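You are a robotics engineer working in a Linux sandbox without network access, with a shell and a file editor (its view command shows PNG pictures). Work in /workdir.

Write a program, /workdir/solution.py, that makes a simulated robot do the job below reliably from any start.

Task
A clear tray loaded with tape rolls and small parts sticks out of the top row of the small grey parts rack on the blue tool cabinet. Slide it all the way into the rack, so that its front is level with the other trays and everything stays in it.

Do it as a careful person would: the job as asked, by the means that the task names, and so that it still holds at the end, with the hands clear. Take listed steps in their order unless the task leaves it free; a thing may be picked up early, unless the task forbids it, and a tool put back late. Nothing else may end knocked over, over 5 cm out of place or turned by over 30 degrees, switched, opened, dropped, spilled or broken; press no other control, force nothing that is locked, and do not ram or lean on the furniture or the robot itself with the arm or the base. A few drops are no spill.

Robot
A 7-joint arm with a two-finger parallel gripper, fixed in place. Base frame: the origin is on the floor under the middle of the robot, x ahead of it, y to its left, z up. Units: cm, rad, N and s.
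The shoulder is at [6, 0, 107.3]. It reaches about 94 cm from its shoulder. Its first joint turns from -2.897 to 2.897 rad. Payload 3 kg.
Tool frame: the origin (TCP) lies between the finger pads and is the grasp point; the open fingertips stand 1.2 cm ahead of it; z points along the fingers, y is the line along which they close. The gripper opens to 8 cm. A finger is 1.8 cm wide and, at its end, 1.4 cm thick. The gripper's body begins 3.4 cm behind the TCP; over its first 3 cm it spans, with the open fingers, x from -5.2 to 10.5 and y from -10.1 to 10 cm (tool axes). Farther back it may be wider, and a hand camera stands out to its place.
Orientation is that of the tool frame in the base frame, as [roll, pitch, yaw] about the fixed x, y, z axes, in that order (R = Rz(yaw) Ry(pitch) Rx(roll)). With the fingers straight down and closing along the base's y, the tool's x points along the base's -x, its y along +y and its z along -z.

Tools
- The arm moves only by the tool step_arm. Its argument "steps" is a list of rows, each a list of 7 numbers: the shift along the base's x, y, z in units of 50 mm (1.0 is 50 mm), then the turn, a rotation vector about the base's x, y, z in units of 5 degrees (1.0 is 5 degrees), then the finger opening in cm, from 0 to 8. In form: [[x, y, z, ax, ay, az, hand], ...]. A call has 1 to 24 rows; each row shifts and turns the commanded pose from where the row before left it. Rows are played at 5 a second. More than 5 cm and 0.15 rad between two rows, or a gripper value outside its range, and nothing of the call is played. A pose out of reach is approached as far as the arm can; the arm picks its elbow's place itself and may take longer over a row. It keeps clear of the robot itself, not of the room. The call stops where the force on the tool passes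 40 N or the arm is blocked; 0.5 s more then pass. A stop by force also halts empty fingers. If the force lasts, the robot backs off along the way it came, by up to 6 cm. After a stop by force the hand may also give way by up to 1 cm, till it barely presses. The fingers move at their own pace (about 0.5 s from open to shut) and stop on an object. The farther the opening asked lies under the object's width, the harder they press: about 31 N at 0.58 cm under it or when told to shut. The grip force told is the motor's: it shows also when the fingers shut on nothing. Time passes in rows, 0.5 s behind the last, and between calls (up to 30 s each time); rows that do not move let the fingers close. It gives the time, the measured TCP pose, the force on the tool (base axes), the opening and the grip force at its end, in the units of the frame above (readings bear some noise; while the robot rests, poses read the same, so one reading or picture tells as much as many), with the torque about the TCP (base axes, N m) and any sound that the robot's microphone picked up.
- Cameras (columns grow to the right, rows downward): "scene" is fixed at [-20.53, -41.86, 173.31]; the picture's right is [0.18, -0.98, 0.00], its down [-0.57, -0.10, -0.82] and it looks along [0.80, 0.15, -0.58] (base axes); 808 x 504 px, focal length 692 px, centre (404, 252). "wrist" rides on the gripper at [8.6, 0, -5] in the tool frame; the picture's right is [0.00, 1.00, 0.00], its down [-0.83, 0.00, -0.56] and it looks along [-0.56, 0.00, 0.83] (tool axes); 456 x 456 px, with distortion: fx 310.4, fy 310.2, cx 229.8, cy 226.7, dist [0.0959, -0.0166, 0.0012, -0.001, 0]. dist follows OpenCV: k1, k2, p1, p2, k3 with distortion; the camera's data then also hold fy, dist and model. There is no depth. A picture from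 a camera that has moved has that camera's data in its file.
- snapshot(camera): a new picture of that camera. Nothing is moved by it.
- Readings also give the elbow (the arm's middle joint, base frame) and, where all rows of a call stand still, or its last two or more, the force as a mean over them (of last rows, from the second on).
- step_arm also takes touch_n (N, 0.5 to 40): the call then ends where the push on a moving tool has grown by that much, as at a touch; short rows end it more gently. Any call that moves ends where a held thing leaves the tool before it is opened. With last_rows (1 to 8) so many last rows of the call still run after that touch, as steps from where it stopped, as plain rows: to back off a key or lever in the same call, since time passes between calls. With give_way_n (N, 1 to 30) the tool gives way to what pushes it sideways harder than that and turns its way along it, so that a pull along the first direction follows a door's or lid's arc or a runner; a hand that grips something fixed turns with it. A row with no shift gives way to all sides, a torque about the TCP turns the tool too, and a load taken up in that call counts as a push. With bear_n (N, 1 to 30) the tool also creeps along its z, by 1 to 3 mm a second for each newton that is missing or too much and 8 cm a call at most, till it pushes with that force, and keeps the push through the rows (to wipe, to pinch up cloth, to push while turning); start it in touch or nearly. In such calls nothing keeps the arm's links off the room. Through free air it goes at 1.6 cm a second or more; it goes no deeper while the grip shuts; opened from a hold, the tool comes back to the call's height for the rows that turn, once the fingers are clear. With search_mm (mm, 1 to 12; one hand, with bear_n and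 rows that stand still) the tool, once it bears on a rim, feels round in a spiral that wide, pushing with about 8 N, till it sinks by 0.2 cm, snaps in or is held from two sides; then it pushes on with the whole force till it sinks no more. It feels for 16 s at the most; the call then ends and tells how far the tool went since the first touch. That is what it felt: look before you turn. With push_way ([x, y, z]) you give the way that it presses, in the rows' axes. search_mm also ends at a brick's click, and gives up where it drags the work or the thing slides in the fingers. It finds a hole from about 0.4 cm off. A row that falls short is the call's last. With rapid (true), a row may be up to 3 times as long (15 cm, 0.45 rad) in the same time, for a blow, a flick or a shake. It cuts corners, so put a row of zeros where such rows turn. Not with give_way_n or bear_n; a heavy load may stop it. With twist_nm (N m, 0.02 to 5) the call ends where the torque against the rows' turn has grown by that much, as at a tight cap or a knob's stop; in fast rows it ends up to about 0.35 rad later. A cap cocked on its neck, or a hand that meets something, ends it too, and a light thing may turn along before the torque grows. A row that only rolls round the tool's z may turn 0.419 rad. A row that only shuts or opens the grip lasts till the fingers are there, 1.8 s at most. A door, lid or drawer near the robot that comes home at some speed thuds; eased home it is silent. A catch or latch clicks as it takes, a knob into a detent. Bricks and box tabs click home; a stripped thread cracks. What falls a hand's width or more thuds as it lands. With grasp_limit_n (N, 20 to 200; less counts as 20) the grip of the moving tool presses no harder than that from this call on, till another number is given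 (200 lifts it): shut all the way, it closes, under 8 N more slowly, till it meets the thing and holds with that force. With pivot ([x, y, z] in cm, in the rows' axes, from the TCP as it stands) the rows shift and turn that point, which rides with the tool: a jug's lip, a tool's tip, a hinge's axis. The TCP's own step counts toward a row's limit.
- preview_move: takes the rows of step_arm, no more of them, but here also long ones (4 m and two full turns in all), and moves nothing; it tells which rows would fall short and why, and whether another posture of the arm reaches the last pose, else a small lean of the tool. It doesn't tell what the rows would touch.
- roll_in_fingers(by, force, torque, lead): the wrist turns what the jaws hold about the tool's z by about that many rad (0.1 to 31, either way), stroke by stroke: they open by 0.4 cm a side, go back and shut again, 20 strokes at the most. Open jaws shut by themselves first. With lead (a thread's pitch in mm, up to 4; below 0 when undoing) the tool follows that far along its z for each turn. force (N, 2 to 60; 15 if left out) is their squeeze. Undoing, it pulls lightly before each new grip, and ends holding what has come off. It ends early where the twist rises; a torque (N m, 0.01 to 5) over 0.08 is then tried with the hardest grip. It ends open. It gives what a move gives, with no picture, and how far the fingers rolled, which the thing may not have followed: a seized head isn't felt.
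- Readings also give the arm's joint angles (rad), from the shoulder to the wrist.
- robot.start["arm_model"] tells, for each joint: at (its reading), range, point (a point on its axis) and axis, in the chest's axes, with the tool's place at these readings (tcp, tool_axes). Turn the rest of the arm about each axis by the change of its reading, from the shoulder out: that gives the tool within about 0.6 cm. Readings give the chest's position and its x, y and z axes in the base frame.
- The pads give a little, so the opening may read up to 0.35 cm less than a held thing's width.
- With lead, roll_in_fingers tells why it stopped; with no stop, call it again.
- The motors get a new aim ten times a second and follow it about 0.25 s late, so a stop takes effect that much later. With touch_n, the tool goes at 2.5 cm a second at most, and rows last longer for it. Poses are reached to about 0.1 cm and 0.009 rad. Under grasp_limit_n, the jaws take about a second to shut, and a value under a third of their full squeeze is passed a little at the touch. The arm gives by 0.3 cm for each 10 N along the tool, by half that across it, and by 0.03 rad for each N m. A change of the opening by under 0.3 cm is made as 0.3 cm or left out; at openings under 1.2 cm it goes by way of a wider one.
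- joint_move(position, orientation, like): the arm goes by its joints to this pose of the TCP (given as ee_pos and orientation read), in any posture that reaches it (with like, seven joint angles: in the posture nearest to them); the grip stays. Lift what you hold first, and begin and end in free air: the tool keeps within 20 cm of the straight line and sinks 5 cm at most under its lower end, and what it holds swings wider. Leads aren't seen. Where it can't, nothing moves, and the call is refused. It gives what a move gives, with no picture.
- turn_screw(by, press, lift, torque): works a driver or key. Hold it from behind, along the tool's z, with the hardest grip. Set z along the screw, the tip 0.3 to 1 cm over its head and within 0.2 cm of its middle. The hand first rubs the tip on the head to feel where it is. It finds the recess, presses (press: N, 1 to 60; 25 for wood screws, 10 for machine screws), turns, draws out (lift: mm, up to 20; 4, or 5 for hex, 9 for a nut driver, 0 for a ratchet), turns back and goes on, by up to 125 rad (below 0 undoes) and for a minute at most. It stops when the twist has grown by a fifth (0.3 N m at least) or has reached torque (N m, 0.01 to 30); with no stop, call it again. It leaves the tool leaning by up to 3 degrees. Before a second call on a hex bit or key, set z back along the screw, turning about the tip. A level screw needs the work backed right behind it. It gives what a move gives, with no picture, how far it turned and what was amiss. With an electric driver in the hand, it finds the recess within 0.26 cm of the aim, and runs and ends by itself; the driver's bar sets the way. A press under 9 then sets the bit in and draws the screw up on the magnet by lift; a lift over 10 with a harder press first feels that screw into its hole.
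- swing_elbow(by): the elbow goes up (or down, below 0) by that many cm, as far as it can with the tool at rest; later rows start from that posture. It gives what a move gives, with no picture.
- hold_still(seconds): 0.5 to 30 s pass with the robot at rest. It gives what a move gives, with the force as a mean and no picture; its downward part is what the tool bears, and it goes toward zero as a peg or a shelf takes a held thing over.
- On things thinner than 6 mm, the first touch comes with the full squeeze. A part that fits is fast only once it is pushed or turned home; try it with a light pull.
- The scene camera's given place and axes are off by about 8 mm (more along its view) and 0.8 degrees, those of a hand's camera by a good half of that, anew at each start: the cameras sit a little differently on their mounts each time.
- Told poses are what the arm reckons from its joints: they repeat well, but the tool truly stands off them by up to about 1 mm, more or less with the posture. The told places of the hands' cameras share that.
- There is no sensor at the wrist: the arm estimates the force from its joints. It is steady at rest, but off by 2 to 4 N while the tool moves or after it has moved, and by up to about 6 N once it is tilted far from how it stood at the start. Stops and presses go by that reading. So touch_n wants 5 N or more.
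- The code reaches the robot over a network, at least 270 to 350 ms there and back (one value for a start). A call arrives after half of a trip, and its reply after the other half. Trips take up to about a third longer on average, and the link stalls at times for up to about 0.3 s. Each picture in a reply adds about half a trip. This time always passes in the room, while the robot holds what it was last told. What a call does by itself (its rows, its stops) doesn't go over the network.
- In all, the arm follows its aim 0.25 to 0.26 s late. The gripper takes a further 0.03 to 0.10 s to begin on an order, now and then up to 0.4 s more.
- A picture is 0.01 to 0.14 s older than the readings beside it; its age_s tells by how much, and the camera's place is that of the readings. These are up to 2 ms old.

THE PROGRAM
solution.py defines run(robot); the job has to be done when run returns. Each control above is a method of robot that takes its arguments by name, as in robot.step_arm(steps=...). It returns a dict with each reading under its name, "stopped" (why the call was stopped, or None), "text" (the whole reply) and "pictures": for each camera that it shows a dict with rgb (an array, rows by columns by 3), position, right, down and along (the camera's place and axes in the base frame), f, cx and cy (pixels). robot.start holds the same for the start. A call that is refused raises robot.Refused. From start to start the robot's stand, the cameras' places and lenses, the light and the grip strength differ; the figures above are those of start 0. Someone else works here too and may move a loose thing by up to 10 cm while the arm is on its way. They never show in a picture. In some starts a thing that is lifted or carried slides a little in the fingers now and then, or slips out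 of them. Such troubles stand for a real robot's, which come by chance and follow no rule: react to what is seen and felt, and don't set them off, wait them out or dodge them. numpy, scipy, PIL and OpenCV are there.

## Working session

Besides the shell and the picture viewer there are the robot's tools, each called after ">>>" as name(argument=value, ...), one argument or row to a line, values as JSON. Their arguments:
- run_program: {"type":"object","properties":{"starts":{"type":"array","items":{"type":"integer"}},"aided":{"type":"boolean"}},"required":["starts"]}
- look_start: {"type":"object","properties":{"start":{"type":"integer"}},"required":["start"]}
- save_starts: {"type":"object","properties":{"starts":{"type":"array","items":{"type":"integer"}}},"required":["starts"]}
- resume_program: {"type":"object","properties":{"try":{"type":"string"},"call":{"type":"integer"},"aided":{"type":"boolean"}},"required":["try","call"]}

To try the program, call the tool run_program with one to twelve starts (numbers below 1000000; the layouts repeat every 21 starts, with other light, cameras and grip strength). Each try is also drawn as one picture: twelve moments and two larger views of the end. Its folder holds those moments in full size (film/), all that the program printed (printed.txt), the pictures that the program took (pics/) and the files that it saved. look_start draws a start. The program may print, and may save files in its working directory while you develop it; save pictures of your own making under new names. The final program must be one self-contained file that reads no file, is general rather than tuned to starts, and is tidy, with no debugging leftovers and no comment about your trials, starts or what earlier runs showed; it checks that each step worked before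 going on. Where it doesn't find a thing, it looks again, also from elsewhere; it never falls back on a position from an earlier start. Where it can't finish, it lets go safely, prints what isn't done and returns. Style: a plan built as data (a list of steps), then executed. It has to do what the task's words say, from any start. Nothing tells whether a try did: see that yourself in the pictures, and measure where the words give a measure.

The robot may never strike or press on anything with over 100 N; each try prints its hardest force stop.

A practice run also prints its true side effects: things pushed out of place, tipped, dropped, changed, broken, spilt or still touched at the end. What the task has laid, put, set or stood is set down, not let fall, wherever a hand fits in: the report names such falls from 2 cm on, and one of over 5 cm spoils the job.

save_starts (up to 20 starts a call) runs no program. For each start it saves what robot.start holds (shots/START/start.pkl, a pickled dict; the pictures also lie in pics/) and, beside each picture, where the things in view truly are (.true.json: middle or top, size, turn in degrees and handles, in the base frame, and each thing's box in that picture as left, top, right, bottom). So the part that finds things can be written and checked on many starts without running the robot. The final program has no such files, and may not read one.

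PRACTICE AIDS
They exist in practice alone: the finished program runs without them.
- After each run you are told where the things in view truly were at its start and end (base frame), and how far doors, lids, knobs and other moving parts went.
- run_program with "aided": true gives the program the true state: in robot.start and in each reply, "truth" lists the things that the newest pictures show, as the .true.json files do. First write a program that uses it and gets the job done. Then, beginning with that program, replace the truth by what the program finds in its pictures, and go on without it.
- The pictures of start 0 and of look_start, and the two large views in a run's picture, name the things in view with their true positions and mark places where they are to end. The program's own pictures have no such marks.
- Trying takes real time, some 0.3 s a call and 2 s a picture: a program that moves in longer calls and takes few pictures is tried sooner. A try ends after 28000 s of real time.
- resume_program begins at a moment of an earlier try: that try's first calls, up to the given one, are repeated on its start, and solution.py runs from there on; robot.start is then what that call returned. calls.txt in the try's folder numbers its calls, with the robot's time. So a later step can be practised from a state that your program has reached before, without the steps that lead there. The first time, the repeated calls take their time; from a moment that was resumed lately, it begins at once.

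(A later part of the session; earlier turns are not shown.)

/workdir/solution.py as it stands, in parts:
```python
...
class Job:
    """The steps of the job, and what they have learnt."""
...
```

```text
truly, at the start (base frame, cm): top right parts cabinet drawer middle [36.5, -46.3, 119.2], slid to 12.0 (shut 0.0, open 12.5); insulating tape middle [35.1, -42.2, 117.5], turned -135.0 degrees; insulating tape middle [31.1, -45.4, 117.6], turned -135.0 degrees; strap button middle [36.3, -46.1, 117.2], turned -124.0 degrees; strap button middle [39.5, -44.4, 117.2], turned -140.0 degrees; strap button middle [34.0, -48.6, 117.2], turned -134.0 degrees; control knob middle [41.9, -46.7, 117.2], turned -135.0 degrees; control knob middle [39.4, -49.2, 117.2], turned -135.0 degrees; control knob middle [36.9, -51.7, 117.2], turned -135.0 degrees; top middle parts cabinet drawer middle [54.1, -45.6, 119.2], slid to 0.0 (shut 0.0, open 12.5); top left parts cabinet drawer middle [63.3, -36.5, 119.2], slid to 0.0 (shut 0.0, open 12.5); string nut middle [61.6, -34.8, 116.8], turned -125.0 degrees; middle right parts cabinet drawer middle [45.0, -54.7, 109.5], slid to 0.0 (shut 0.0, open 12.5); middle middle parts cabinet drawer middle [54.1, -45.6, 109.5], slid to 0.0 (shut 0.0, open 12.5)
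truly, at the end (base frame, cm): top right parts cabinet drawer middle [45.0, -54.7, 119.2], slid to -0.0 (shut 0.0, open 12.5); insulating tape middle [39.5, -53.8, 117.6], turned -135.0 degrees; insulating tape middle [43.5, -50.6, 117.5], turned -135.0 degrees; top middle parts cabinet drawer middle [54.1, -45.6, 119.2], slid to 0.0 (shut 0.0, open 12.5); control knob middle [47.8, -57.6, 117.2], turned -135.0 degrees; control knob middle [50.3, -55.1, 117.2], turned -135.0 degrees; control knob middle [45.4, -60.1, 117.2], turned -135.0 degrees; middle right parts cabinet drawer middle [45.0, -54.7, 109.5], slid to 0.0 (shut 0.0, open 12.5); bridge saddle middle [41.3, -55.9, 107.1], turned -135.0 degrees; middle middle parts cabinet drawer middle [54.1, -45.6, 109.5], slid to 0.0 (shut 0.0, open 12.5); bridge saddle middle [45.7, -55.5, 107.1], turned -146.0 degrees; polishing cloth middle [31.2, -37.1, 96.1], its own corners [[30.7, -22.7, 96.2], [17.1, -37.0, 96.1], [31.4, -50.8, 96.1], [45.0, -36.5, 96.2]], 100% lying open; top left parts cabinet drawer middle [63.3, -36.5, 119.2], slid to 0.0 (shut 0.0, open 12.5); bottom right parts cabinet drawer middle [45.0, -54.7, 99.8], slid to 0.0 (shut 0.0, open 12.5); fret wire middle [45.3, -50.3, 97.3], turned -122.0 degrees; fret wire middle [40.7, -55.2, 97.3], turned -143.0 degrees
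truly, parts that move: top right parts cabinet drawer slides from 0 (shut) to 125 (open) mm: 120 at the start, -0 to 120 on the way, -0 at the end; top middle parts cabinet drawer slides from 0 (shut) to 125 (open) mm: 0 at the start, 0 to 0 on the way, 0 at the end; top left parts cabinet drawer slides from 0 (shut) to 125 (open) mm: 0 at the start, 0 to 0 on the way, 0 at the end; middle right parts cabinet drawer slides from 0 (shut) to 125 (open) mm: 0 at the start, 0 to 0 on the way, 0 at the end; middle middle parts cabinet drawer slides from 0 (shut) to 125 (open) mm: 0 at the start, 0 to 0 on the way, 0 at the end; bottom right parts cabinet drawer slides from 0 (shut) to 125 (open) mm: 0 at the start, 0 to 0 on the way, 0 at the end
Done: find the tray.
Done: measure the tray.
Done: line up the fingertips.
Done: push the tray home.
Done: draw the hand back.
Done: check that the tray is level.
Done: check that it is still loaded.
The tray is in, 0.03 cm from the plane of the other fronts.

start 1012: the program ran to its end; ended at 45 s after 18 calls; force stops 0; side effects: none; picture: runs/007_start1012/film.png
truly, at the start (base frame, cm): top right parts cabinet drawer middle [11.9, 53.5, 119.2], slid to 12.0 (shut 0.0, open 12.5); insulating tape middle [15.1, 49.1, 117.6], turned 0.0 degrees; insulating tape middle [10.1, 49.7, 117.5], turned 0.0 degrees; strap button middle [15.3, 53.5, 117.2], turned 1.0 degrees; strap button middle [11.9, 53.2, 117.2], turned 11.0 degrees; strap button middle [8.5, 54.3, 117.2], turned -5.0 degrees; control knob middle [15.4, 57.7, 117.2], turned 0.0 degrees; control knob middle [11.9, 57.7, 117.2], turned 0.0 degrees; control knob middle [8.4, 57.7, 117.2], turned 0.0 degrees; top middle parts cabinet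 drawer middle [-1.0, 65.5, 119.2], slid to 0.0 (shut 0.0, open 12.5); middle right parts cabinet drawer middle [11.9, 65.5, 109.5], slid to 0.0 (shut 0.0, open 12.5); polishing cloth middle [9.2, 43.3, 96.1], its own corners [[-0.6, 32.8, 96.2], [19.1, 33.2, 96.1], [18.7, 53.1, 96.1], [-1.0, 52.6, 96.2]], 100% lying open; kitchen scale middle [32.0, 46.0, 96.9], turned 0.0 degrees; kitchen scale tare button middle [37.5, 37.4, 97.9], slid to -0.0 (shut 0.0, open 0.2); middle middle parts cabinet drawer middle [-1.0, 65.5, 109.5], slid to 0.0 (shut 0.0, open 12.5)
truly, at the end (base frame, cm): top right parts cabinet drawer middle [11.9, 65.5, 119.2], slid to -0.0 (shut 0.0, open 12.5); insulating tape middle [15.1, 61.1, 117.6], turned 0.0 degrees; insulating tape middle [10.1, 61.6, 117.5], turned 0.0 degrees; top middle parts cabinet drawer middle [-1.0, 65.5, 119.2], slid to 0.0 (shut 0.0, open 12.5); control knob middle [11.9, 69.6, 117.2], turned 0.0 degrees; control knob middle [8.4, 69.6, 117.2], turned 0.0 degrees; control knob middle [15.4, 69.6, 117.2], turned 0.0 degrees; middle right parts cabinet drawer middle [11.9, 65.5, 109.5], slid to 0.0 (shut 0.0, open 12.5); bridge saddle middle [15.3, 63.7, 107.1], turned 0.0 degrees; middle middle parts cabinet drawer middle [-1.0, 65.5, 109.5], slid to 0.0 (shut 0.0, open 12.5); bridge saddle middle [11.9, 66.6, 107.1], turned -11.0 degrees; polishing cloth middle [9.2, 43.3, 96.1], its own corners [[-0.6, 32.8, 96.2], [19.1, 33.2, 96.1], [18.7, 53.1, 96.1], [-1.0, 52.6, 96.2]], 100% lying open; top left parts cabinet drawer middle [-13.9, 65.5, 119.2], slid to 0.0 (shut 0.0, open 12.5); bottom right parts cabinet drawer middle [11.9, 65.5, 99.8], slid to 0.0 (shut 0.0, open 12.5); fret wire middle [8.5, 62.6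, 97.3], turned 13.0 degrees; fret wire middle [15.3, 62.8, 97.3], turned -8.0 degrees
truly, parts that move: top right parts cabinet drawer slides from 0 (shut) to 125 (open) mm: 120 at the start, -0 to 120 on the way, -0 at the end; top middle parts cabinet drawer slides from 0 (shut) to 125 (open) mm: 0 at the start, 0 to 0 on the way, 0 at the end; middle right parts cabinet drawer slides from 0 (shut) to 125 (open) mm: 0 at the start, 0 to 0 on the way, 0 at the end; kitchen scale tare button slides from 0 (shut) to 2 (open) mm: -0 at the start, -0 to -0 on the way, -0 at the end; middle middle parts cabinet drawer slides from 0 (shut) to 125 (open) mm: 0 at the start, 0 to 0 on the way, 0 at the end; bottom right parts cabinet drawer slides from 0 (shut) to 125 (open) mm: 0 at the start, 0 to 0 on the way, 0 at the end; top left parts cabinet drawer slides from 0 (shut) to 125 (open) mm: 0 at the start, 0 to 0 on the way, 0 at the end
Done: find the tray.
Done: measure the tray.
Done: line up the fingertips.
Done: push the tray home.
Done: draw the hand back.
Done: check that the tray is level.
Done: check that it is still loaded.
The tray is in, 0.07 cm from the plane of the other fronts.

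start 1013: the program ran to its end; ended at 42 s after 18 calls; force stops 0; side effects: none; picture: runs/007_start1013/film.png
truly, at the start (base frame, cm): top right parts cabinet drawer middle [32.9, -49.8, 119.2], slid to 12.0 (shut 0.0, open 12.5); insulating tape middle [27.6, -49.0, 117.6], turned -135.0 degrees; insulating tape middle [31.5, -45.8, 117.5], turned -135.0 degrees; strap button middle [30.5, -52.2, 117.2], turned -134.0 degrees; strap button middle [32.7, -49.6, 117.2], turned -124.0 degrees; strap button middle [35.9, -48.0, 117.2], turned -140.0 degrees; control knob middle [33.4, -55.2, 117.2], turned -135.0 degrees; control knob middle [35.9, -52.7, 117.2], turned -135.0 degrees; control knob middle [38.3, -50.3, 117.2], turned -135.0 degrees; kitchen scale tare button middle [3.5, -56.5, 97.9], slid to -0.0 (shut 0.0, open 0.2); kitchen scale middle [13.4, -58.7, 96.9], turned -135.0 degrees
truly, at the end (base frame, cm): top right parts cabinet drawer middle [41.4, -58.3, 119.2], slid to -0.0 (shut 0.0, open 12.5); insulating tape middle [36.0, -57.5, 117.6], turned -135.0 degrees; insulating tape middle [40.0, -54.3, 117.5], turned -135.0 degrees; top middle parts cabinet drawer middle [50.6, -49.1, 119.2], slid to 0.0 (shut 0.0, open 12.5); control knob middle [44.3, -61.2, 117.2], turned -135.0 degrees; control knob middle [46.8, -58.8, 117.2], turned -135.0 degrees; control knob middle [41.9, -63.7, 117.2], turned -135.0 degrees; middle right parts cabinet drawer middle [41.4, -58.3, 109.5], slid to 0.0 (shut 0.0, open 12.5); bridge saddle middle [37.7, -59.4, 107.1], turned -135.0 degrees; middle middle parts cabinet drawer middle [50.6, -49.1, 109.5], slid to 0.0 (shut 0.0, open 12.5); bridge saddle middle [42.2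, -59.1, 107.1], turned -146.0 degrees; polishing cloth middle [27.6, -40.6, 96.1], its own corners [[27.2, -26.3, 96.2], [13.6, -40.5, 96.1], [27.9, -54.3, 96.1], [41.5, -40.0, 96.2]], 100% lying open; top left parts cabinet drawer middle [59.7, -40.0, 119.2], slid to 0.0 (shut 0.0, open 12.5); bottom right parts cabinet drawer middle [41.4, -58.3, 99.8], slid to 0.0 (shut 0.0, open 12.5); fret wire middle [41.7, -53.8, 97.3], turned -122.0 degrees; fret wire middle [37.1, -58.8, 97.3], turned -143.0 degrees
truly, parts that move: top right parts cabinet drawer slides from 0 (shut) to 125 (open) mm: 120 at the start, -0 to 120 on the way, -0 at the end; kitchen scale tare button slides from 0 (shut) to 2 (open) mm: -0 at the start, -0 to -0 on the way, -0 at the end; top middle parts cabinet drawer slides from 0 (shut) to 125 (open) mm: 0 at the start, 0 to 0 on the way, 0 at the end; top left parts cabinet drawer slides from 0 (shut) to 125 (open) mm: 0 at the start, 0 to 0 on the way, 0 at the end; middle right parts cabinet drawer slides from 0 (shut) to 125 (open) mm: 0 at the start, 0 to 0 on the way, 0 at the end; middle middle parts cabinet drawer slides from 0 (shut) to 125 (open) mm: 0 at the start, 0 to 0 on the way, 0 at the end; middle left parts cabinet drawer slides from 0 (shut) to 125 (open) mm: 0 at the start, 0 to 0 on the way, 0 at the end; bottom right parts cabinet drawer slides from 0 (shut) to 125 (open) mm: 0 at the start, 0 to 0 on the way, 0 at the end
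Done: find the tray.
Done: measure the tray.
Done: line up the fingertips.
Done: push the tray home.
Done: draw the hand back.
Done: check that the tray is level.
Done: check that it is still loaded.
The tray is in, 0.01 cm from the plane of the other fronts.

start 1014: the program ran to its end; ended at 41 s after 18 calls; force stops 0; side effects: none; picture: runs/007_start1014/film.png
truly, at the start (base frame, cm): top right parts cabinet drawer middle [36.5, -46.3, 119.2], slid to 12.0 (shut 0.0, open 12.5); insulating tape middle [35.1, -42.2, 117.5], turned -135.0 degrees; insulating tape middle [31.1, -45.4, 117.6], turned -135.0 degrees; strap button middle [39.5, -44.4, 117.2], turned -140.0 degrees; strap button middle [36.3, -46.1, 117.2], turned -124.0 degrees; strap button middle [34.0, -48.6, 117.2], turned -134.0 degrees; control knob middle [41.9, -46.7, 117.2], turned -135.0 degrees; control knob middle [39.4, -49.2, 117.2], turned -135.0 degrees; control knob middle [36.9, -51.7, 117.2], turned -135.0 degrees; top middle parts cabinet drawer middle [54.1, -45.6, 119.2], slid to 0.0 (shut 0.0, open 12.5); string nut middle [61.6, -34.8, 116.8], turned -125.0 degrees; top left parts cabinet drawer middle [63.3, -36.5, 119.2], slid to 0.0 (shut 0.0, open 12.5); middle middle parts cabinet drawer middle [54.1, -45.6, 109.5], slid to 0.0 (shut 0.0, open 12.5); middle right parts cabinet drawer middle [45.0, -54.7, 109.5], slid to 0.0 (shut 0.0, open 12.5); polishing cloth middle [31.2, -37.1, 96.1], its own corners [[30.7, -22.7, 96.2], [17.1, -37.0, 96.1], [31.4, -50.8, 96.1], [45.0, -36.5, 96.2]], 100% lying open; string nut middle [67.0, -35.4, 116.8], turned -134.0 degrees
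truly, at the end (base frame, cm): top right parts cabinet drawer middle [45.0, -54.7, 119.2], slid to -0.0 (shut 0.0, open 12.5); insulating tape middle [39.6, -53.9, 117.6], turned -135.0 degrees; insulating tape middle [43.6, -50.7, 117.5], turned -135.0 degrees; top middle parts cabinet drawer middle [54.1, -45.6, 119.2], slid to 0.0 (shut 0.0, open 12.5); control knob middle [47.9, -57.7, 117.2], turned -135.0 degrees; control knob middle [50.4, -55.2, 117.2], turned -135.0 degrees; control knob middle [45.4, -60.2, 117.2], turned -135.0 degrees; middle right parts cabinet drawer middle [45.0, -54.7, 109.5], slid to 0.0 (shut 0.0, open 12.5); bridge saddle middle [41.3, -55.9, 107.1], turned -135.0 degrees; middle middle parts cabinet drawer middle [54.1, -45.6, 109.5], slid to 0.0 (shut 0.0, open 12.5); bridge saddle middle [45.7, -55.5, 107.1], turned -146.0 degrees; polishing cloth middle [31.2, -37.1, 96.1], its own corners [[30.7, -22.7, 96.2], [17.1, -37.0, 96.1], [31.4, -50.8, 96.1], [45.0, -36.5, 96.2]], 100% lying open; top left parts cabinet drawer middle [63.3, -36.5, 119.2], slid to 0.0 (shut 0.0, open 12.5); bottom right parts cabinet drawer middle [45.0, -54.7, 99.8], slid to 0.0 (shut 0.0, open 12.5); fret wire middle [45.3, -50.3, 97.3], turned -122.0 degrees; fret wire middle [40.7, -55.2, 97.3], turned -143.0 degrees
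truly, parts that move: top right parts cabinet drawer slides from 0 (shut) to 125 (open) mm: 120 at the start, -0 to 120 on the way, -0 at the end; top middle parts cabinet drawer slides from 0 (shut) to 125 (open) mm: 0 at the start, 0 to 0 on the way, 0 at the end; top left parts cabinet drawer slides from 0 (shut) to 125 (open) mm: 0 at the start, 0 to 0 on the way, 0 at the end; middle middle parts cabinet drawer slides from 0 (shut) to 125 (open) mm: 0 at the start, 0 to 0 on the way, 0 at the end; middle right parts cabinet drawer slides from 0 (shut) to 125 (open) mm: 0 at the start, 0 to 0 on the way, 0 at the end; bottom right parts cabinet drawer slides from 0 (shut) to 125 (open) mm: 0 at the start, 0 to 0 on the way, 0 at the end
Done: find the tray.
Done: measure the tray.
Done: line up the fingertips.
Done: push the tray home.
Done: draw the hand back.
Done: check that the tray is level.
Done: check that it is still loaded.
The tray is in, 0.04 cm from the plane of the other fronts.

start 1015: the program ran to its end; ended at 45 s after 18 calls; force stops 0; side effects: none; picture: runs/007_start1015/film.png
truly, at the start (base frame, cm): top right parts cabinet drawer middle [11.9, 53.5, 119.2], slid to 12.0 (shut 0.0, open 12.5); top left parts cabinet drawer middle [-13.9, 65.5, 119.2], slid to 0.0 (shut 0.0, open 12.5); string nut middle [-13.9, 63.2, 116.8], turned 10.0 degrees; top middle parts cabinet drawer middle [-1.0, 65.5, 119.2], slid to 0.0 (shut 0.0, open 12.5); strap button middle [8.5, 54.3, 117.2], turned -5.0 degrees; control knob middle [8.4, 57.7, 117.2], turned 0.0 degrees; middle left parts cabinet drawer middle [-13.9, 65.5, 109.5], slid to 0.0 (shut 0.0, open 12.5); insulating tape middle [10.1, 49.7, 117.5],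 turned 0.0 degrees; middle middle parts cabinet drawer middle [-1.0, 65.5, 109.5], slid to 0.0 (shut 0.0, open 12.5); strap button middle [11.9, 53.2, 117.2], turned 11.0 degrees; control knob middle [11.9, 57.7, 117.2], turned 0.0 degrees; strap button middle [15.3, 53.5, 117.2], turned 1.0 degrees; insulating tape middle [15.1, 49.1, 117.6], turned 0.0 degrees; control knob middle [15.4, 57.7, 117.2], turned 0.0 degrees; middle right parts cabinet drawer middle [11.9, 65.5, 109.5], slid to 0.0 (shut 0.0, open 12.5); bottom left parts cabinet drawer middle [-13.9, 65.5, 99.8], slid to 0.0 (shut 0.0, open 12.5)
truly, at the end (base frame, cm): top right parts cabinet drawer middle [11.9, 65.5, 119.2], slid to -0.0 (shut 0.0, open 12.5); insulating tape middle [15.1, 61.1, 117.6], turned 0.0 degrees; insulating tape middle [10.1, 61.6, 117.5], turned 0.0 degrees; strap button middle [11.9, 65.2, 117.2], turned 11.0 degrees; top middle parts cabinet drawer middle [-1.0, 65.5, 119.2], slid to 0.0 (shut 0.0, open 12.5); control knob middle [11.9, 69.6, 117.2], turned 0.0 degrees; control knob middle [8.4, 69.6, 117.2], turned 0.0 degrees; control knob middle [15.4, 69.6, 117.2], turned 0.0 degrees; middle right parts cabinet drawer middle [11.9, 65.5, 109.5], slid to 0.0 (shut 0.0, open 12.5); bridge saddle middle [15.3, 63.7, 107.1], turned 0.0 degrees; middle middle parts cabinet drawer middle [-1.0, 65.5, 109.5], slid to 0.0 (shut 0.0, open 12.5); bridge saddle middle [11.9, 66.6, 107.1], turned -11.0 degrees; polishing cloth middle [9.2, 43.3, 96.1], its own corners [[-0.6, 32.8, 96.2], [19.1, 33.2, 96.1], [18.7, 53.1, 96.1], [-1.0, 52.6, 96.2]], 100% lying open; top left parts cabinet drawer middle [-13.9, 65.5, 119.2], slid to 0.0 (shut 0.0, open 12.5); bottom right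 parts cabinet drawer middle [11.9, 65.5, 99.8], slid to 0.0 (shut 0.0, open 12.5); fret wire middle [8.5, 62.6, 97.3], turned 13.0 degrees
truly, parts that move: top right parts cabinet drawer slides from 0 (shut) to 125 (open) mm: 120 at the start, -0 to 120 on the way, -0 at the end; top left parts cabinet drawer slides from 0 (shut) to 125 (open) mm: 0 at the start, 0 to 0 on the way, 0 at the end; top middle parts cabinet drawer slides from 0 (shut) to 125 (open) mm: 0 at the start, 0 to 0 on the way, 0 at the end; middle left parts cabinet drawer slides from 0 (shut) to 125 (open) mm: 0 at the start, 0 to 0 on the way, 0 at the end; middle middle parts cabinet drawer slides from 0 (shut) to 125 (open) mm: 0 at the start, 0 to 0 on the way, 0 at the end; middle right parts cabinet drawer slides from 0 (shut) to 125 (open) mm: 0 at the start, 0 to 0 on the way, 0 at the end; bottom left parts cabinet drawer slides from 0 (shut) to 125 (open) mm: 0 at the start, 0 to 0 on the way, 0 at the end; bottom right parts cabinet drawer slides from 0 (shut) to 125 (open) mm: 0 at the start, 0 to 0 on the way, 0 at the end
Done: find the tray.
Done: measure the tray.
Done: line up the fingertips.
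Done: push the tray home.
Done: draw the hand back.
Done: check that the tray is level.
Done: check that it is still loaded.
The tray is in, 0.03 cm from the plane of the other fronts.

start 1016: the program ran to its end; ended at 53 s after 22 calls; force stops 0; side effects: none; picture: runs/007_start1016/film.png
truly, at the start (base frame, cm): top right parts cabinet drawer middle [32.9, -49.8, 119.2], slid to 12.0 (shut 0.0, open 12.5); insulating tape middle [27.6, -49.0, 117.6], turned -135.0 degrees; insulating tape middle [31.5, -45.8, 117.5], turned -135.0 degrees; strap button middle [30.5, -52.2, 117.2], turned -134.0 degrees; strap button middle [32.7, -49.6, 117.2], turned -124.0 degrees; strap button middle [35.9, -48.0, 117.2], turned -140.0 degrees; control knob middle [33.4, -55.2, 117.2], turned -135.0 degrees; control knob middle [35.9, -52.7, 117.2], turned -135.0 degrees; control knob middle [38.3, -50.3, 117.2], turned -135.0 degrees; top middle parts cabinet drawer middle [50.6, -49.1, 119.2], slid to 0.0 (shut 0.0, open 12.5); middle right parts cabinet drawer middle [41.4, -58.3, 109.5], slid to 0.0 (shut 0.0, open 12.5); bridge saddle middle [37.8, -59.4, 107.1], turned -135.0 degrees; polishing cloth middle [27.6, -40.6, 96.1], its own corners [[27.2, -26.3, 96.2], [13.6, -40.5, 96.1], [27.9, -54.3, 96.1], [41.5, -40.0, 96.2]], 100% lying open; middle middle parts cabinet drawer middle [50.6, -49.1, 109.5], slid to 0.0 (shut 0.0, open 12.5); kitchen scale middle [13.4, -58.7, 96.9], turned -135.0 degrees; kitchen scale tare button middle [3.5, -56.5, 97.9], slid to -0.0 (shut 0.0, open 0.2)
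truly, at the end (base frame, cm): top right parts cabinet drawer middle [41.4, -58.3, 119.2], slid to -0.0 (shut 0.0, open 12.5); insulating tape middle [36.0, -57.4, 117.6], turned -135.0 degrees; insulating tape middle [40.0, -54.2, 117.5], turned -135.0 degrees; top middle parts cabinet drawer middle [50.6, -49.1, 119.2], slid to 0.0 (shut 0.0, open 12.5); control knob middle [44.3, -61.2, 117.2], turned -135.0 degrees; control knob middle [46.8, -58.7, 117.2], turned -135.0 degrees; control knob middle [41.9, -63.7, 117.2], turned -135.0 degrees; middle right parts cabinet drawer middle [41.4, -58.3, 109.5], slid to 0.0 (shut 0.0, open 12.5); bridge saddle middle [37.8, -59.4, 107.1], turned -135.0 degrees; middle middle parts cabinet drawer middle [50.6, -49.1, 109.5], slid to 0.0 (shut 0.0, open 12.5); bridge saddle middle [42.2, -59.0, 107.1], turned -146.0 degrees; polishing cloth middle [27.6, -40.6, 96.1], its own corners [[27.2, -26.3, 96.2], [13.6, -40.5, 96.1], [27.9, -54.3, 96.1], [41.5, -40.0, 96.2]], 100% lying open; top left parts cabinet drawer middle [59.7, -40.0, 119.2], slid to 0.0 (shut 0.0, open 12.5); bottom right parts cabinet drawer middle [41.4, -58.3, 99.8], slid to 0.0 (shut 0.0, open 12.5); fret wire middle [41.7, -53.8, 97.3], turned -122.0 degrees; fret wire middle [37.1, -58.8, 97.3], turned -143.0 degrees
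truly, parts that move: top right parts cabinet drawer slides from 0 (shut) to 125 (open) mm: 120 at the start, -0 to 120 on the way, -0 at the end; top middle parts cabinet drawer slides from 0 (shut) to 125 (open) mm: 0 at the start, 0 to 0 on the way, 0 at the end; middle right parts cabinet drawer slides from 0 (shut) to 125 (open) mm: 0 at the start, 0 to 0 on the way, 0 at the end; middle middle parts cabinet drawer slides from 0 (shut) to 125 (open) mm: 0 at the start, 0 to 0 on the way, 0 at the end; kitchen scale tare button slides from 0 (shut) to 2 (open) mm: -0 at the start, -0 to -0 on the way, -0 at the end; top left parts cabinet drawer slides from 0 (shut) to 125 (open) mm: 0 at the start, 0 to 0 on the way, 0 at the end; middle left parts cabinet drawer slides from 0 (shut) to 125 (open) mm: 0 at the start, 0 to 0 on the way, 0 at the end; bottom middle parts cabinet drawer slides from 0 (shut) to 125 (open) mm: 0 at the start, 0 to 0 on the way, 0 at the end
Done: find the tray.
Done: measure the tray.
Done: line up the fingertips.
Done: push the tray home.
Done: draw the hand back.
Done: check that the tray is level.
Done: check that it is still loaded.
The tray is in, 0.01 cm from the plane of the other fronts.

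start 1017: the program ran to its end; ended at 41 s after 18 calls; force stops 0; side effects: none; picture: runs/007_start1017/film.png
truly, at the start (base frame, cm): top right parts cabinet drawer middle [36.5, -46.3, 119.2], slid to 12.0 (shut 0.0, open 12.5); insulating tape middle [35.1, -42.2, 117.5], turned -135.0 degrees; string pack middle [42.9, -18.6, 98.0], turned -126.0 degrees; string pack middle [43.2, -18.3, 97.2], turned -133.0 degrees; top left parts cabinet drawer middle [63.2, -36.5, 119.2], slid to 0.0 (shut 0.0, open 12.5); string pack middle [43.5, -18.0, 96.4], turned -140.0 degrees; strap button middle [39.4, -44.4, 117.2], turned -140.0 degrees; insulating tape middle [31.1, -45.4, 117.6], turned -135.0 degrees; strap button middle [36.3, -46.1, 117.2], turned -124.0 degrees
truly, at the end (base frame, cm): top right parts cabinet drawer middle [45.0, -54.8, 119.2], slid to -0.0 (shut 0.0, open 12.5); insulating tape middle [39.5, -53.8, 117.6], turned -135.0 degrees; insulating tape middle [43.5, -50.6, 117.5], turned -135.0 degrees; top middle parts cabinet drawer middle [54.1, -45.6, 119.2], slid to 0.0 (shut 0.0, open 12.5); control knob middle [47.8, -57.6, 117.2], turned -135.0 degrees; control knob middle [50.3, -55.1, 117.2], turned -135.0 degrees; control knob middle [45.3, -60.1, 117.2], turned -135.0 degrees; middle right parts cabinet drawer middle [45.0, -54.8, 109.5], slid to 0.0 (shut 0.0, open 12.5); bridge saddle middle [41.3, -55.9, 107.1], turned -135.0 degrees; bridge saddle middle [45.7, -55.5, 107.1], turned -146.0 degrees; middle middle parts cabinet drawer middle [54.1, -45.6, 109.5], slid to 0.0 (shut 0.0, open 12.5); polishing cloth middle [31.2, -37.1, 96.1], its own corners [[30.7, -22.7, 96.2], [17.1,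 -37.0, 96.1], [31.4, -50.8, 96.1], [45.0, -36.5, 96.2]], 100% lying open; top left parts cabinet drawer middle [63.2, -36.5, 119.2], slid to 0.0 (shut 0.0, open 12.5); bottom right parts cabinet drawer middle [45.0, -54.8, 99.8], slid to 0.0 (shut 0.0, open 12.5); fret wire middle [45.3, -50.3, 97.3], turned -122.0 degrees; fret wire middle [40.6, -55.3, 97.3], turned -143.0 degrees
truly, parts that move: top right parts cabinet drawer slides from 0 (shut) to 125 (open) mm: 120 at the start, -0 to 120 on the way, -0 at the end; top left parts cabinet drawer slides from 0 (shut) to 125 (open) mm: 0 at the start, 0 to 0 on the way, 0 at the end; top middle parts cabinet drawer slides from 0 (shut) to 125 (open) mm: 0 at the start, 0 to 0 on the way, 0 at the end; middle middle parts cabinet drawer slides from 0 (shut) to 125 (open) mm: 0 at the start, 0 to 0 on the way, 0 at the end; middle right parts cabinet drawer slides from 0 (shut) to 125 (open) mm: 0 at the start, 0 to 0 on the way, 0 at the end; bottom right parts cabinet drawer slides from 0 (shut) to 125 (open) mm: 0 at the start, 0 to 0 on the way, 0 at the end
Done: find the tray.
Done: measure the tray.
Done: line up the fingertips.
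Done: push the tray home.
Done: draw the hand back.
Done: check that the tray is level.
Done: check that it is still loaded.
The tray is in, 0.01 cm from the plane of the other fronts.

start 1018: the program ran to its end; ended at 45 s after 18 calls; force stops 0; side effects: none; picture: runs/007_start1018/film.png
truly, at the start (base frame, cm): top right parts cabinet drawer middle [11.9, 53.5, 119.2], slid to 12.0 (shut 0.0, open 12.5); insulating tape middle [15.1, 49.1, 117.6], turned 0.0 degrees; insulating tape middle [10.1, 49.7, 117.5], turned 0.0 degrees; strap button middle [15.3, 53.5, 117.2], turned 1.0 degrees; strap button middle [11.9, 53.2, 117.2], turned 11.0 degrees; control knob middle [15.4, 57.7, 117.2], turned 0.0 degrees; strap button middle [8.5, 54.3, 117.2], turned -5.0 degrees; control knob middle [11.9, 57.7, 117.2], turned 0.0 degrees; control knob middle [8.4, 57.7, 117.2], turned 0.0 degrees; kitchen scale tare button middle [37.5, 37.4, 97.9], slid to -0.0 (shut 0.0, open 0.2); kitchen scale middle [32.0, 46.0, 96.9], turned 0.0 degrees; top middle parts cabinet drawer middle [-1.0, 65.5, 119.2], slid to 0.0 (shut 0.0, open 12.5); middle right parts cabinet drawer middle [11.9, 65.5, 109.5], slid to 0.0 (shut 0.0, open 12.5)
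truly, at the end (base frame, cm): top right parts cabinet drawer middle [11.9, 65.5, 119.2], slid to -0.0 (shut 0.0, open 12.5); insulating tape middle [15.1, 60.9, 117.6], turned 0.0 degrees; insulating tape middle [10.1, 61.5, 117.5], turned 0.0 degrees; strap button middle [8.5, 66.2, 117.2], turned -5.0 degrees; top middle parts cabinet drawer middle [-1.0, 65.5, 119.2], slid to 0.0 (shut 0.0, open 12.5); control knob middle [11.9, 69.5, 117.2], turned 0.0 degrees; control knob middle [8.4, 69.5, 117.2], turned 0.0 degrees; control knob middle [15.4, 69.5, 117.2], turned 0.0 degrees; middle right parts cabinet drawer middle [11.9, 65.5, 109.5], slid to 0.0 (shut 0.0, open 12.5); bridge saddle middle [15.3, 63.7, 107.1], turned 0.0 degrees; middle middle parts cabinet drawer middle [-1.0, 65.5, 109.5], slid to 0.0 (shut 0.0, open 12.5); bridge saddle middle [11.9, 66.6, 107.1], turned -11.0 degrees; polishing cloth middle [9.2, 43.3, 96.1], its own corners [[-0.6, 32.8, 96.2], [19.1, 33.2, 96.1], [18.7, 53.1, 96.1], [-1.0, 52.6, 96.2]], 100% lying open; top left parts cabinet drawer middle [-13.9, 65.5, 119.2], slid to 0.0 (shut 0.0, open 12.5); bottom right parts cabinet drawer middle [11.9, 65.5, 99.8], slid to 0.0 (shut 0.0, open 12.5); fret wire middle [8.5, 62.6, 97.3], turned 13.0 degrees
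truly, parts that move: top right parts cabinet drawer slides from 0 (shut) to 125 (open) mm: 120 at the start, -0 to 120 on the way, -0 at the end; kitchen scale tare button slides from 0 (shut) to 2 (open) mm: -0 at the start, -0 to -0 on the way, -0 at the end; top middle parts cabinet drawer slides from 0 (shut) to 125 (open) mm: 0 at the start, 0 to 0 on the way, 0 at the end; middle right parts cabinet drawer slides from 0 (shut) to 125 (open) mm: 0 at the start, 0 to 0 on the way, 0 at the end; middle middle parts cabinet drawer slides from 0 (shut) to 125 (open) mm: 0 at the start, 0 to 0 on the way, 0 at the end; top left parts cabinet drawer slides from 0 (shut) to 125 (open) mm: 0 at the start, 0 to 0 on the way, 0 at the end; bottom right parts cabinet drawer slides from 0 (shut) to 125 (open) mm: 0 at the start, 0 to 0 on the way, 0 at the end
Done: find the tray.
Done: measure the tray.
Done: line up the fingertips.
Done: push the tray home.
Done: draw the hand back.
Done: check that the tray is level.
Done: check that it is still loaded.
The tray is in, 0.01 cm from the plane of the other fronts.

start 1019: the program ran to its end; ended at 41 s after 18 calls; force stops 0; side effects: none; picture: runs/007_start1019/film.png
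truly, at the start (base frame, cm): top right parts cabinet drawer middle [32.9, -49.8, 119.2], slid to 12.0 (shut 0.0, open 12.5); insulating tape middle [31.5, -45.8, 117.5], turned -135.0 degrees; strap button middle [35.9, -48.0, 117.2], turned -140.0 degrees; insulating tape middle [27.6, -49.0, 117.6], turned -135.0 degrees; strap button middle [32.7, -49.6, 117.2], turned -124.0 degrees; control knob middle [38.3, -50.3, 117.2], turned -135.0 degrees; strap button middle [30.5, -52.2, 117.2], turned -134.0 degrees; control knob middle [35.9, -52.7, 117.2], turned -135.0 degrees; control knob middle [33.4, -55.2, 117.2], turned -135.0 degrees; top middle parts cabinet drawer middle [50.6, -49.1, 119.2], slid to 0.0 (shut 0.0, open 12.5); top left parts cabinet drawer middle [59.7, -40.0, 119.2], slid to 0.0 (shut 0.0, open 12.5); string nut middle [58.1, -38.4, 116.8], turned -125.0 degrees; middle middle parts cabinet drawer middle [50.6, -49.1, 109.5], slid to 0.0 (shut 0.0, open 12.5); string nut middle [63.5, -39.0, 116.8], turned -134.0 degrees; middle right parts cabinet drawer middle [41.4, -58.3, 109.5], slid to 0.0 (shut 0.0, open 12.5); middle left parts cabinet drawer middle [59.7, -40.0, 109.5], slid to 0.0 (shut 0.0, open 12.5)
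truly, at the end (base frame, cm): top right parts cabinet drawer middle [41.4, -58.3, 119.2], slid to -0.0 (shut 0.0, open 12.5); insulating tape middle [36.0, -57.4, 117.6], turned -135.0 degrees; insulating tape middle [39.9, -54.2, 117.5], turned -135.0 degrees; strap button middle [44.3, -56.4, 117.2], turned -140.0 degrees; top middle parts cabinet drawer middle [50.6, -49.1, 119.2], slid to 0.0 (shut 0.0, open 12.5); control knob middle [44.3, -61.1, 117.2], turned -135.0 degrees; control knob middle [46.7, -58.7, 117.2], turned -135.0 degrees; control knob middle [41.8, -63.6, 117.2], turned -135.0 degrees; middle right parts cabinet drawer middle [41.4, -58.3, 109.5], slid to 0.0 (shut 0.0, open 12.5); bridge saddle middle [37.7, -59.4, 107.1], turned -135.0 degrees; bridge saddle middle [42.2, -59.1, 107.1], turned -146.0 degrees; middle middle parts cabinet drawer middle [50.6, -49.1, 109.5], slid to 0.0 (shut 0.0, open 12.5); polishing cloth middle [27.6, -40.6, 96.1], its own corners [[27.2, -26.3, 96.2], [13.6, -40.5, 96.1], [27.9, -54.3, 96.1], [41.5, -40.0, 96.2]], 100% lying open; top left parts cabinet drawer middle [59.7, -40.0, 119.2], slid to 0.0 (shut 0.0, open 12.5); bottom right parts cabinet drawer middle [41.4, -58.3, 99.8], slid to 0.0 (shut 0.0, open 12.5); fret wire middle [41.7, -53.8, 97.3], turned -122.0 degrees
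truly, parts that move: top right parts cabinet drawer slides from 0 (shut) to 125 (open) mm: 120 at the start, -0 to 120 on the way, -0 at the end; top middle parts cabinet drawer slides from 0 (shut) to 125 (open) mm: 0 at the start, 0 to 0 on the way, 0 at the end; top left parts cabinet drawer slides from 0 (shut) to 125 (open) mm: 0 at the start, 0 to 0 on the way, 0 at the end; middle middle parts cabinet drawer slides from 0 (shut) to 125 (open) mm: 0 at the start, 0 to 0 on the way, 0 at the end; middle right parts cabinet drawer slides from 0 (shut) to 125 (open) mm: 0 at the start, 0 to 0 on the way, 0 at the end; middle left parts cabinet drawer slides from 0 (shut) to 125 (open) mm: 0 at the start, 0 to 0 on the way, 0 at the end; bottom right parts cabinet drawer slides from 0 (shut) to 125 (open) mm: 0 at the start, 0 to 0 on the way, 0 at the end
Done: find the tray.
Done: measure the tray.
Done: line up the fingertips.
Done: push the tray home.
Done: draw the hand back.
Done: check that the tray is level.
Done: check that it is still loaded.
The tray is in, 0.01 cm from the plane of the other fronts.
```

```bash
cd /workdir && ls runs/007_start1010 runs/007_start1010/* && cut -c1-420 runs/007_start1010/calls.txt; echo; cut -c1-250 runs/007_start1016/calls.txt
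```

```text
runs/007_start1010/calls.txt
runs/007_start1010/film.png
runs/007_start1010/printed.txt
runs/007_start1010/solution.py

runs/007_start1010:
calls.txt
film
film.png
pics
printed.txt
solution.py

runs/007_start1010/film:
00_0s.png
01_6s.png
02_11s.png
03_16s.png
04_24s.png
05_29s.png
06_35s.png
07_40s.png
08_45s.png
09_51s.png
10_56s.png
11_57s.png

runs/007_start1010/pics:
000_scene.json
000_scene.png
000_wrist.json
000_wrist.png
004_wrist.json
004_wrist.png
007_wrist.json
007_wrist.png
010_wrist.json
010_wrist.png
012_wrist.json
012_wrist.png
022_wrist.json
022_wrist.png
025_wrist.json
025_wrist.png
033_wrist.json
033_wrist.png
036_wrist.json
036_wrist.png
1 5.6 s step_arm
2 8.0 s step_arm
3 8.3 s snapshot
4 10.6 s step_arm
5 10.9 s snapshot
6 16.0 s step_arm
7 16.3 s snapshot
8 18.7 s step_arm
9 19.0 s snapshot
10 23.9 s step_arm
11 29.4 s step_arm
12 31.7 s step_arm
13 33.2 s step_arm
14 35.0 s step_arm
15 37.6 s step_arm
16 37.9 s snapshot
17 40.2 s step_arm
18 40.5 s snapshot
19 45.4 s step_arm
20 47.2 s step_arm
21 48.8 s step_arm
22 50.6 s step_arm
23 53.2 s step_arm
24 53.5 s snapshot
25 55.9 s step_arm
26 56.2 s snapshot

1 4.9 s step_arm
2 7.6 s step_arm
3 8.1 s snapshot
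4 10.6 s step_arm
5 11.1 s snapshot
6 15.5 s step_arm
7 15.9 s snapshot
8 18.4 s step_arm
9 18.9 s snapshot
10 24.0 s step_arm
11 24.4 s snapshot
12 27.0 s step_arm
13 27.5 s snapshot
14 32.7 s step_arm
15 38.4 s step_arm
16 40.7 s step_arm
17 44.3 s step_arm
18 46.2 s step_arm
19 48.9 s step_arm
20 49.3 s snapshot
21 51.8 s step_arm
22 52.2 s snapshot
```

View /workdir/runs/007_start1010/film.png

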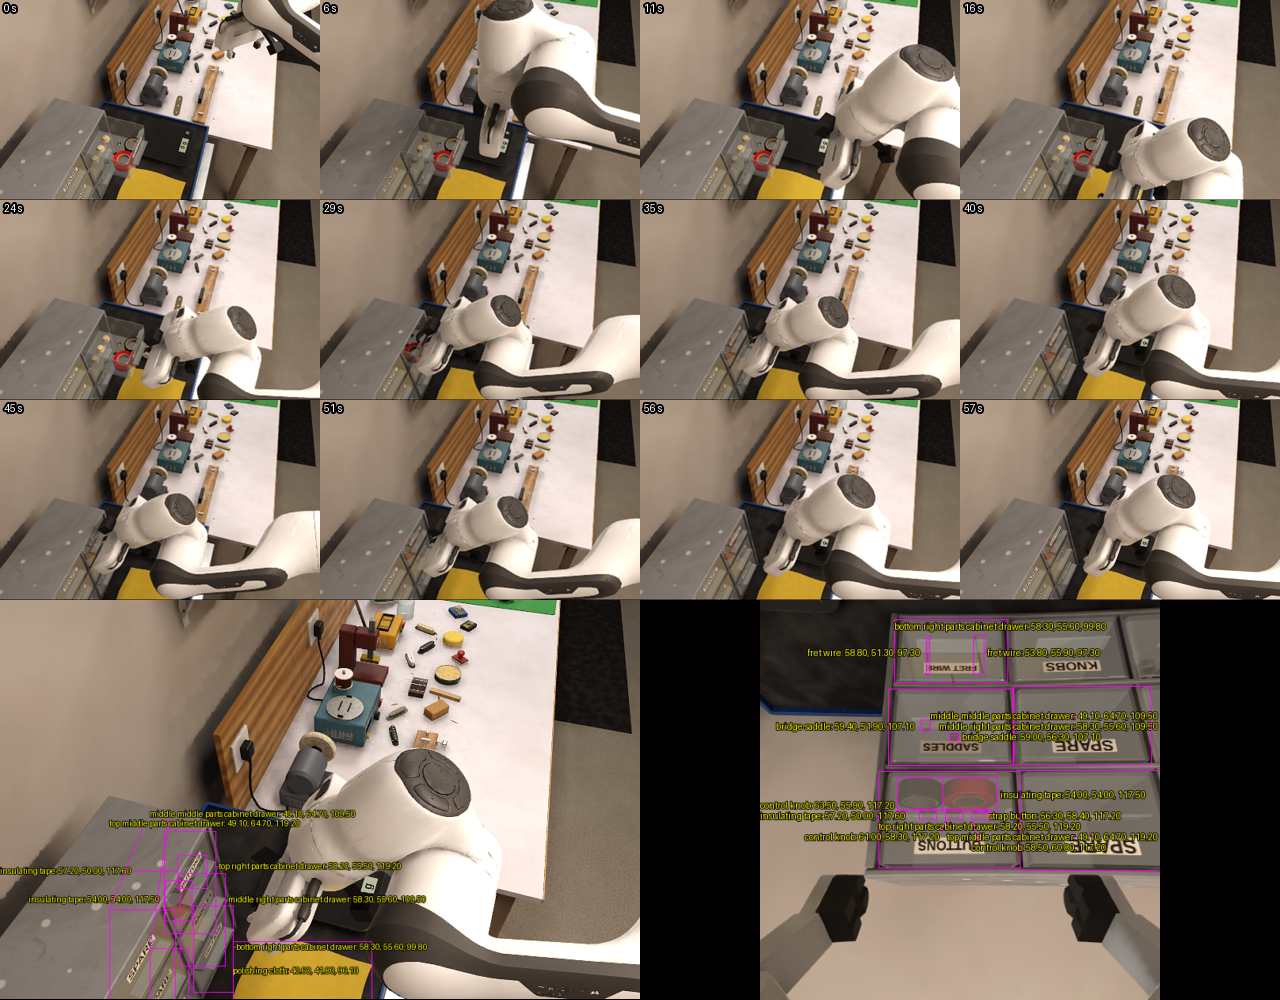

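```bash
cd /workdir && cat > dev/mkdebug.py <<'E'
import sys
src=open(sys.argv[1] if len(sys.argv)>1 else 'dev/good.py').read()
src+='''

_run = run
class _Spy:
    def __init__(self, robot):
        self.r = robot; self.start = robot.start; self.Refused = robot.Refused; self.n = 0
    def snapshot(self, **k):
        self.n += 1
        return self.r.snapshot(**k)
    def step_arm(self, **k):
        self.n += 1
        out = self.r.step_arm(**k)
        if 'touch_n' in k or k['steps'][0][6] == 0:
            print(self.n, 'rows', len(k['steps']), {a: b for a, b in k.items() if a != 'steps'}, 'sum', np.round(np.sum(k['steps'], axis=0)[:3] * 5, 2), '|', out['stopped'], '|', out['text'].replace('\\n', ' ; ')[:620])
        return out
_survey = Job.survey
def _s(self):
    _survey(self); print('tray', np.round(self.tray.label, 2), np.round(self.tray.inward, 3), round(self.tray.out, 3))
Job.survey = _s
def run(robot):
    _run(_Spy(robot))
'''
open('solution.py','w').write(src)
E
python3 dev/mkdebug.py
```

```text
(no output)
```

>>> run_program(
  starts=[1010],
)

```text
start 1010: the program ran to its end; ended at 39 s after 18 calls; force stops 0; side effects: none; picture: runs/008_start1010/film.png
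truly, at the start (base frame, cm): top right parts cabinet drawer middle [49.8, 47.1, 119.2], slid to 12.0 (shut 0.0, open 12.5); kitchen scale tare button middle [56.5, 17.6, 97.9], slid to -0.0 (shut 0.0, open 0.2); insulating tape middle [48.9, 41.7, 117.6], turned -45.0 degrees; strap button middle [52.2, 44.7, 117.2], turned -44.0 degrees
truly, at the end (base frame, cm): top right parts cabinet drawer middle [58.3, 55.6, 119.2], slid to -0.0 (shut 0.0, open 12.5); insulating tape middle [57.3, 50.1, 117.6], turned -45.0 degrees; insulating tape middle [54.1, 54.1, 117.5], turned -45.0 degrees; top middle parts cabinet drawer middle [49.1, 64.7, 119.2], slid to 0.0 (shut 0.0, open 12.5); control knob middle [61.1, 58.4, 117.2], turned -45.0 degrees; control knob middle [58.6, 60.9, 117.2], turned -45.0 degrees; control knob middle [63.6, 55.9, 117.2], turned -45.0 degrees; middle right parts cabinet drawer middle [58.3, 55.6, 109.5], slid to 0.0 (shut 0.0, open 12.5); bridge saddle middle [59.4, 51.9, 107.1], turned -45.0 degrees; middle middle parts cabinet drawer middle [49.1, 64.7, 109.5], slid to 0.0 (shut 0.0, open 12.5); bridge saddle middle [59.0, 56.3, 107.1], turned -56.0 degrees; polishing cloth middle [40.6, 41.8, 96.1], its own corners [[26.3, 41.3, 96.2], [40.5, 27.7, 96.1], [54.3, 42.0, 96.1], [40.0, 55.6, 96.2]], 100% lying open; bottom right parts cabinet drawer middle [58.3, 55.6, 99.8], slid to 0.0 (shut 0.0, open 12.5); fret wire middle [53.8, 55.9, 97.3], turned -32.0 degrees; fret wire middle [58.8, 51.3, 97.3], turned -53.0 degrees; bottom middle parts cabinet drawer middle [49.1, 64.7, 99.8], slid to 0.0 (shut 0.0, open 12.5)
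truly, parts that move: top right parts cabinet drawer slides from 0 (shut) to 125 (open) mm: 120 at the start, -0 to 120 on the way, -0 at the end; kitchen scale tare button slides from 0 (shut) to 2 (open) mm: -0 at the start, -0 to -0 on the way, -0 at the end; top middle parts cabinet drawer slides from 0 (shut) to 125 (open) mm: 0 at the start, 0 to 0 on the way, 0 at the end; middle right parts cabinet drawer slides from 0 (shut) to 125 (open) mm: 0 at the start, 0 to 0 on the way, 0 at the end; middle middle parts cabinet drawer slides from 0 (shut) to 125 (open) mm: 0 at the start, 0 to 0 on the way, 0 at the end; top left parts cabinet drawer slides from 0 (shut) to 125 (open) mm: 0 at the start, 0 to 0 on the way, 0 at the end; bottom right parts cabinet drawer slides from 0 (shut) to 125 (open) mm: 0 at the start, 0 to 0 on the way, 0 at the end; bottom middle parts cabinet drawer slides from 0 (shut) to 125 (open) mm: 0 at the start, 0 to 0 on the way, 0 at the end
.2 ; ee_pos: [49.53, 47.35, 122.96] ; orientation: [3.136, 0.779, -2.354] ; ft_force: [0.4, -2.8, 0.6] ; wrist_torque: [-0.14, 0.17, 0.24] ; finger_gap: 0.0 ; grasp_force: 15.1 ; joint angles: [0.248, -0.119, 0.569, 2.087, 0.089, 0.377, -0.021] ; elbow: [8.0, 5.11, 139.49] ; joints allow a turn about the tool's z of: [2.618, -3.665] ; chest position: [-0.02, -0.01, 107.29] ; chest axes: [[1.0, 0.0, 0.0], [0.0, 1.0, 0.0], [0.0, 0.0, 1.0]]
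12 rows 7 {'touch_n': 9.0} sum [ 2.2   2.22 -0.  ] | None | time: 30.4 ; ee_pos: [51.64, 49.6, 122.95] ; orientation: [3.134, 0.778, -2.354] ; ft_force: [1.3, -2.0, 1.0] ; wrist_torque: [-0.13, 0.09, 0.37] ; finger_gap: 0.0 ; grasp_force: 15.0 ; joint angles: [0.234, -0.009, 0.592, 1.979, -0.047, 0.391, 0.073] ; elbow: [11.3, 6.0, 139.01] ; joints allow a turn about the tool's z of: [1.92, -3.665] ; chest position: [-0.02, -0.01, 107.29] ; chest axes: [[1.0, 0.0, 0.0], [0.0, 1.0, 0.0], [0.0, 0.0, 1.0]] ; heard: click
13 rows 23 {'touch_n': 9.0} sum [ 2.54  2.3  -0.01] | stopped in row 3: the force on the tool changed by as much as was asked; the commanded pose now lies on the row's line, as far along as the tool got | time: 31.8 ; ee_pos: [51.67, 49.6, 122.98] ; orientation: [3.134, 0.778, -2.354] ; ft_force: [1.2, -2.0, 1.1] ; wrist_torque: [-0.09, 0.06, 0.28] ; finger_gap: 0.0 ; grasp_force: 14.9 ; joint angles: [0.234, -0.007, 0.592, 1.977, -0.047, 0.391, 0.073] ; elbow: [11.4, 6.0, 138.9] ; joints allow a turn about the tool's z of: [1.92, -3.665] ; chest position: [-0.02, -0.01, 107.29] ; chest axes: [[1.0, 0.0, 0.0], [0.0, 1.0, 0.0], [0.0, 0.0, 1.0]] ; stopped in row 3: the force on the tool changed by as much as was asked; the commanded pose now lies on the row's line, as far along as the tool got
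Done: push the tray home.
14 rows 5 {} sum [-3.16 -3.2   0.  ] | None | time: 33.6 ; ee_pos: [48.57, 46.45, 122.98] ; orientation: [3.134, 0.78, -2.356] ; ft_force: [2.3, -1.1, 0.4] ; wrist_torque: [-0.09, 0.2, 0.3] ; finger_gap: 0.0 ; grasp_force: 14.6 ; joint angles: [0.264, -0.162, 0.552, 2.131, 0.143, 0.374, -0.058] ; elbow: [6.6, 4.59, 139.59] ; joints allow a turn about the tool's z of: [2.793, -3.665] ; chest position: [-0.02, -0.01, 107.29] ; chest axes: [[1.0, 0.0, 0.0], [0.0, 1.0, 0.0], [0.0, 0.0, 1.0]]
Done: draw the hand back.
tray [ 53.88  51.46 122.73] [0.707 0.707 0.   ] 0.017
Done: check that the tray is level.
Done: check that it is still loaded.
The tray is in, 0.02 cm from the plane of the other fronts.
```

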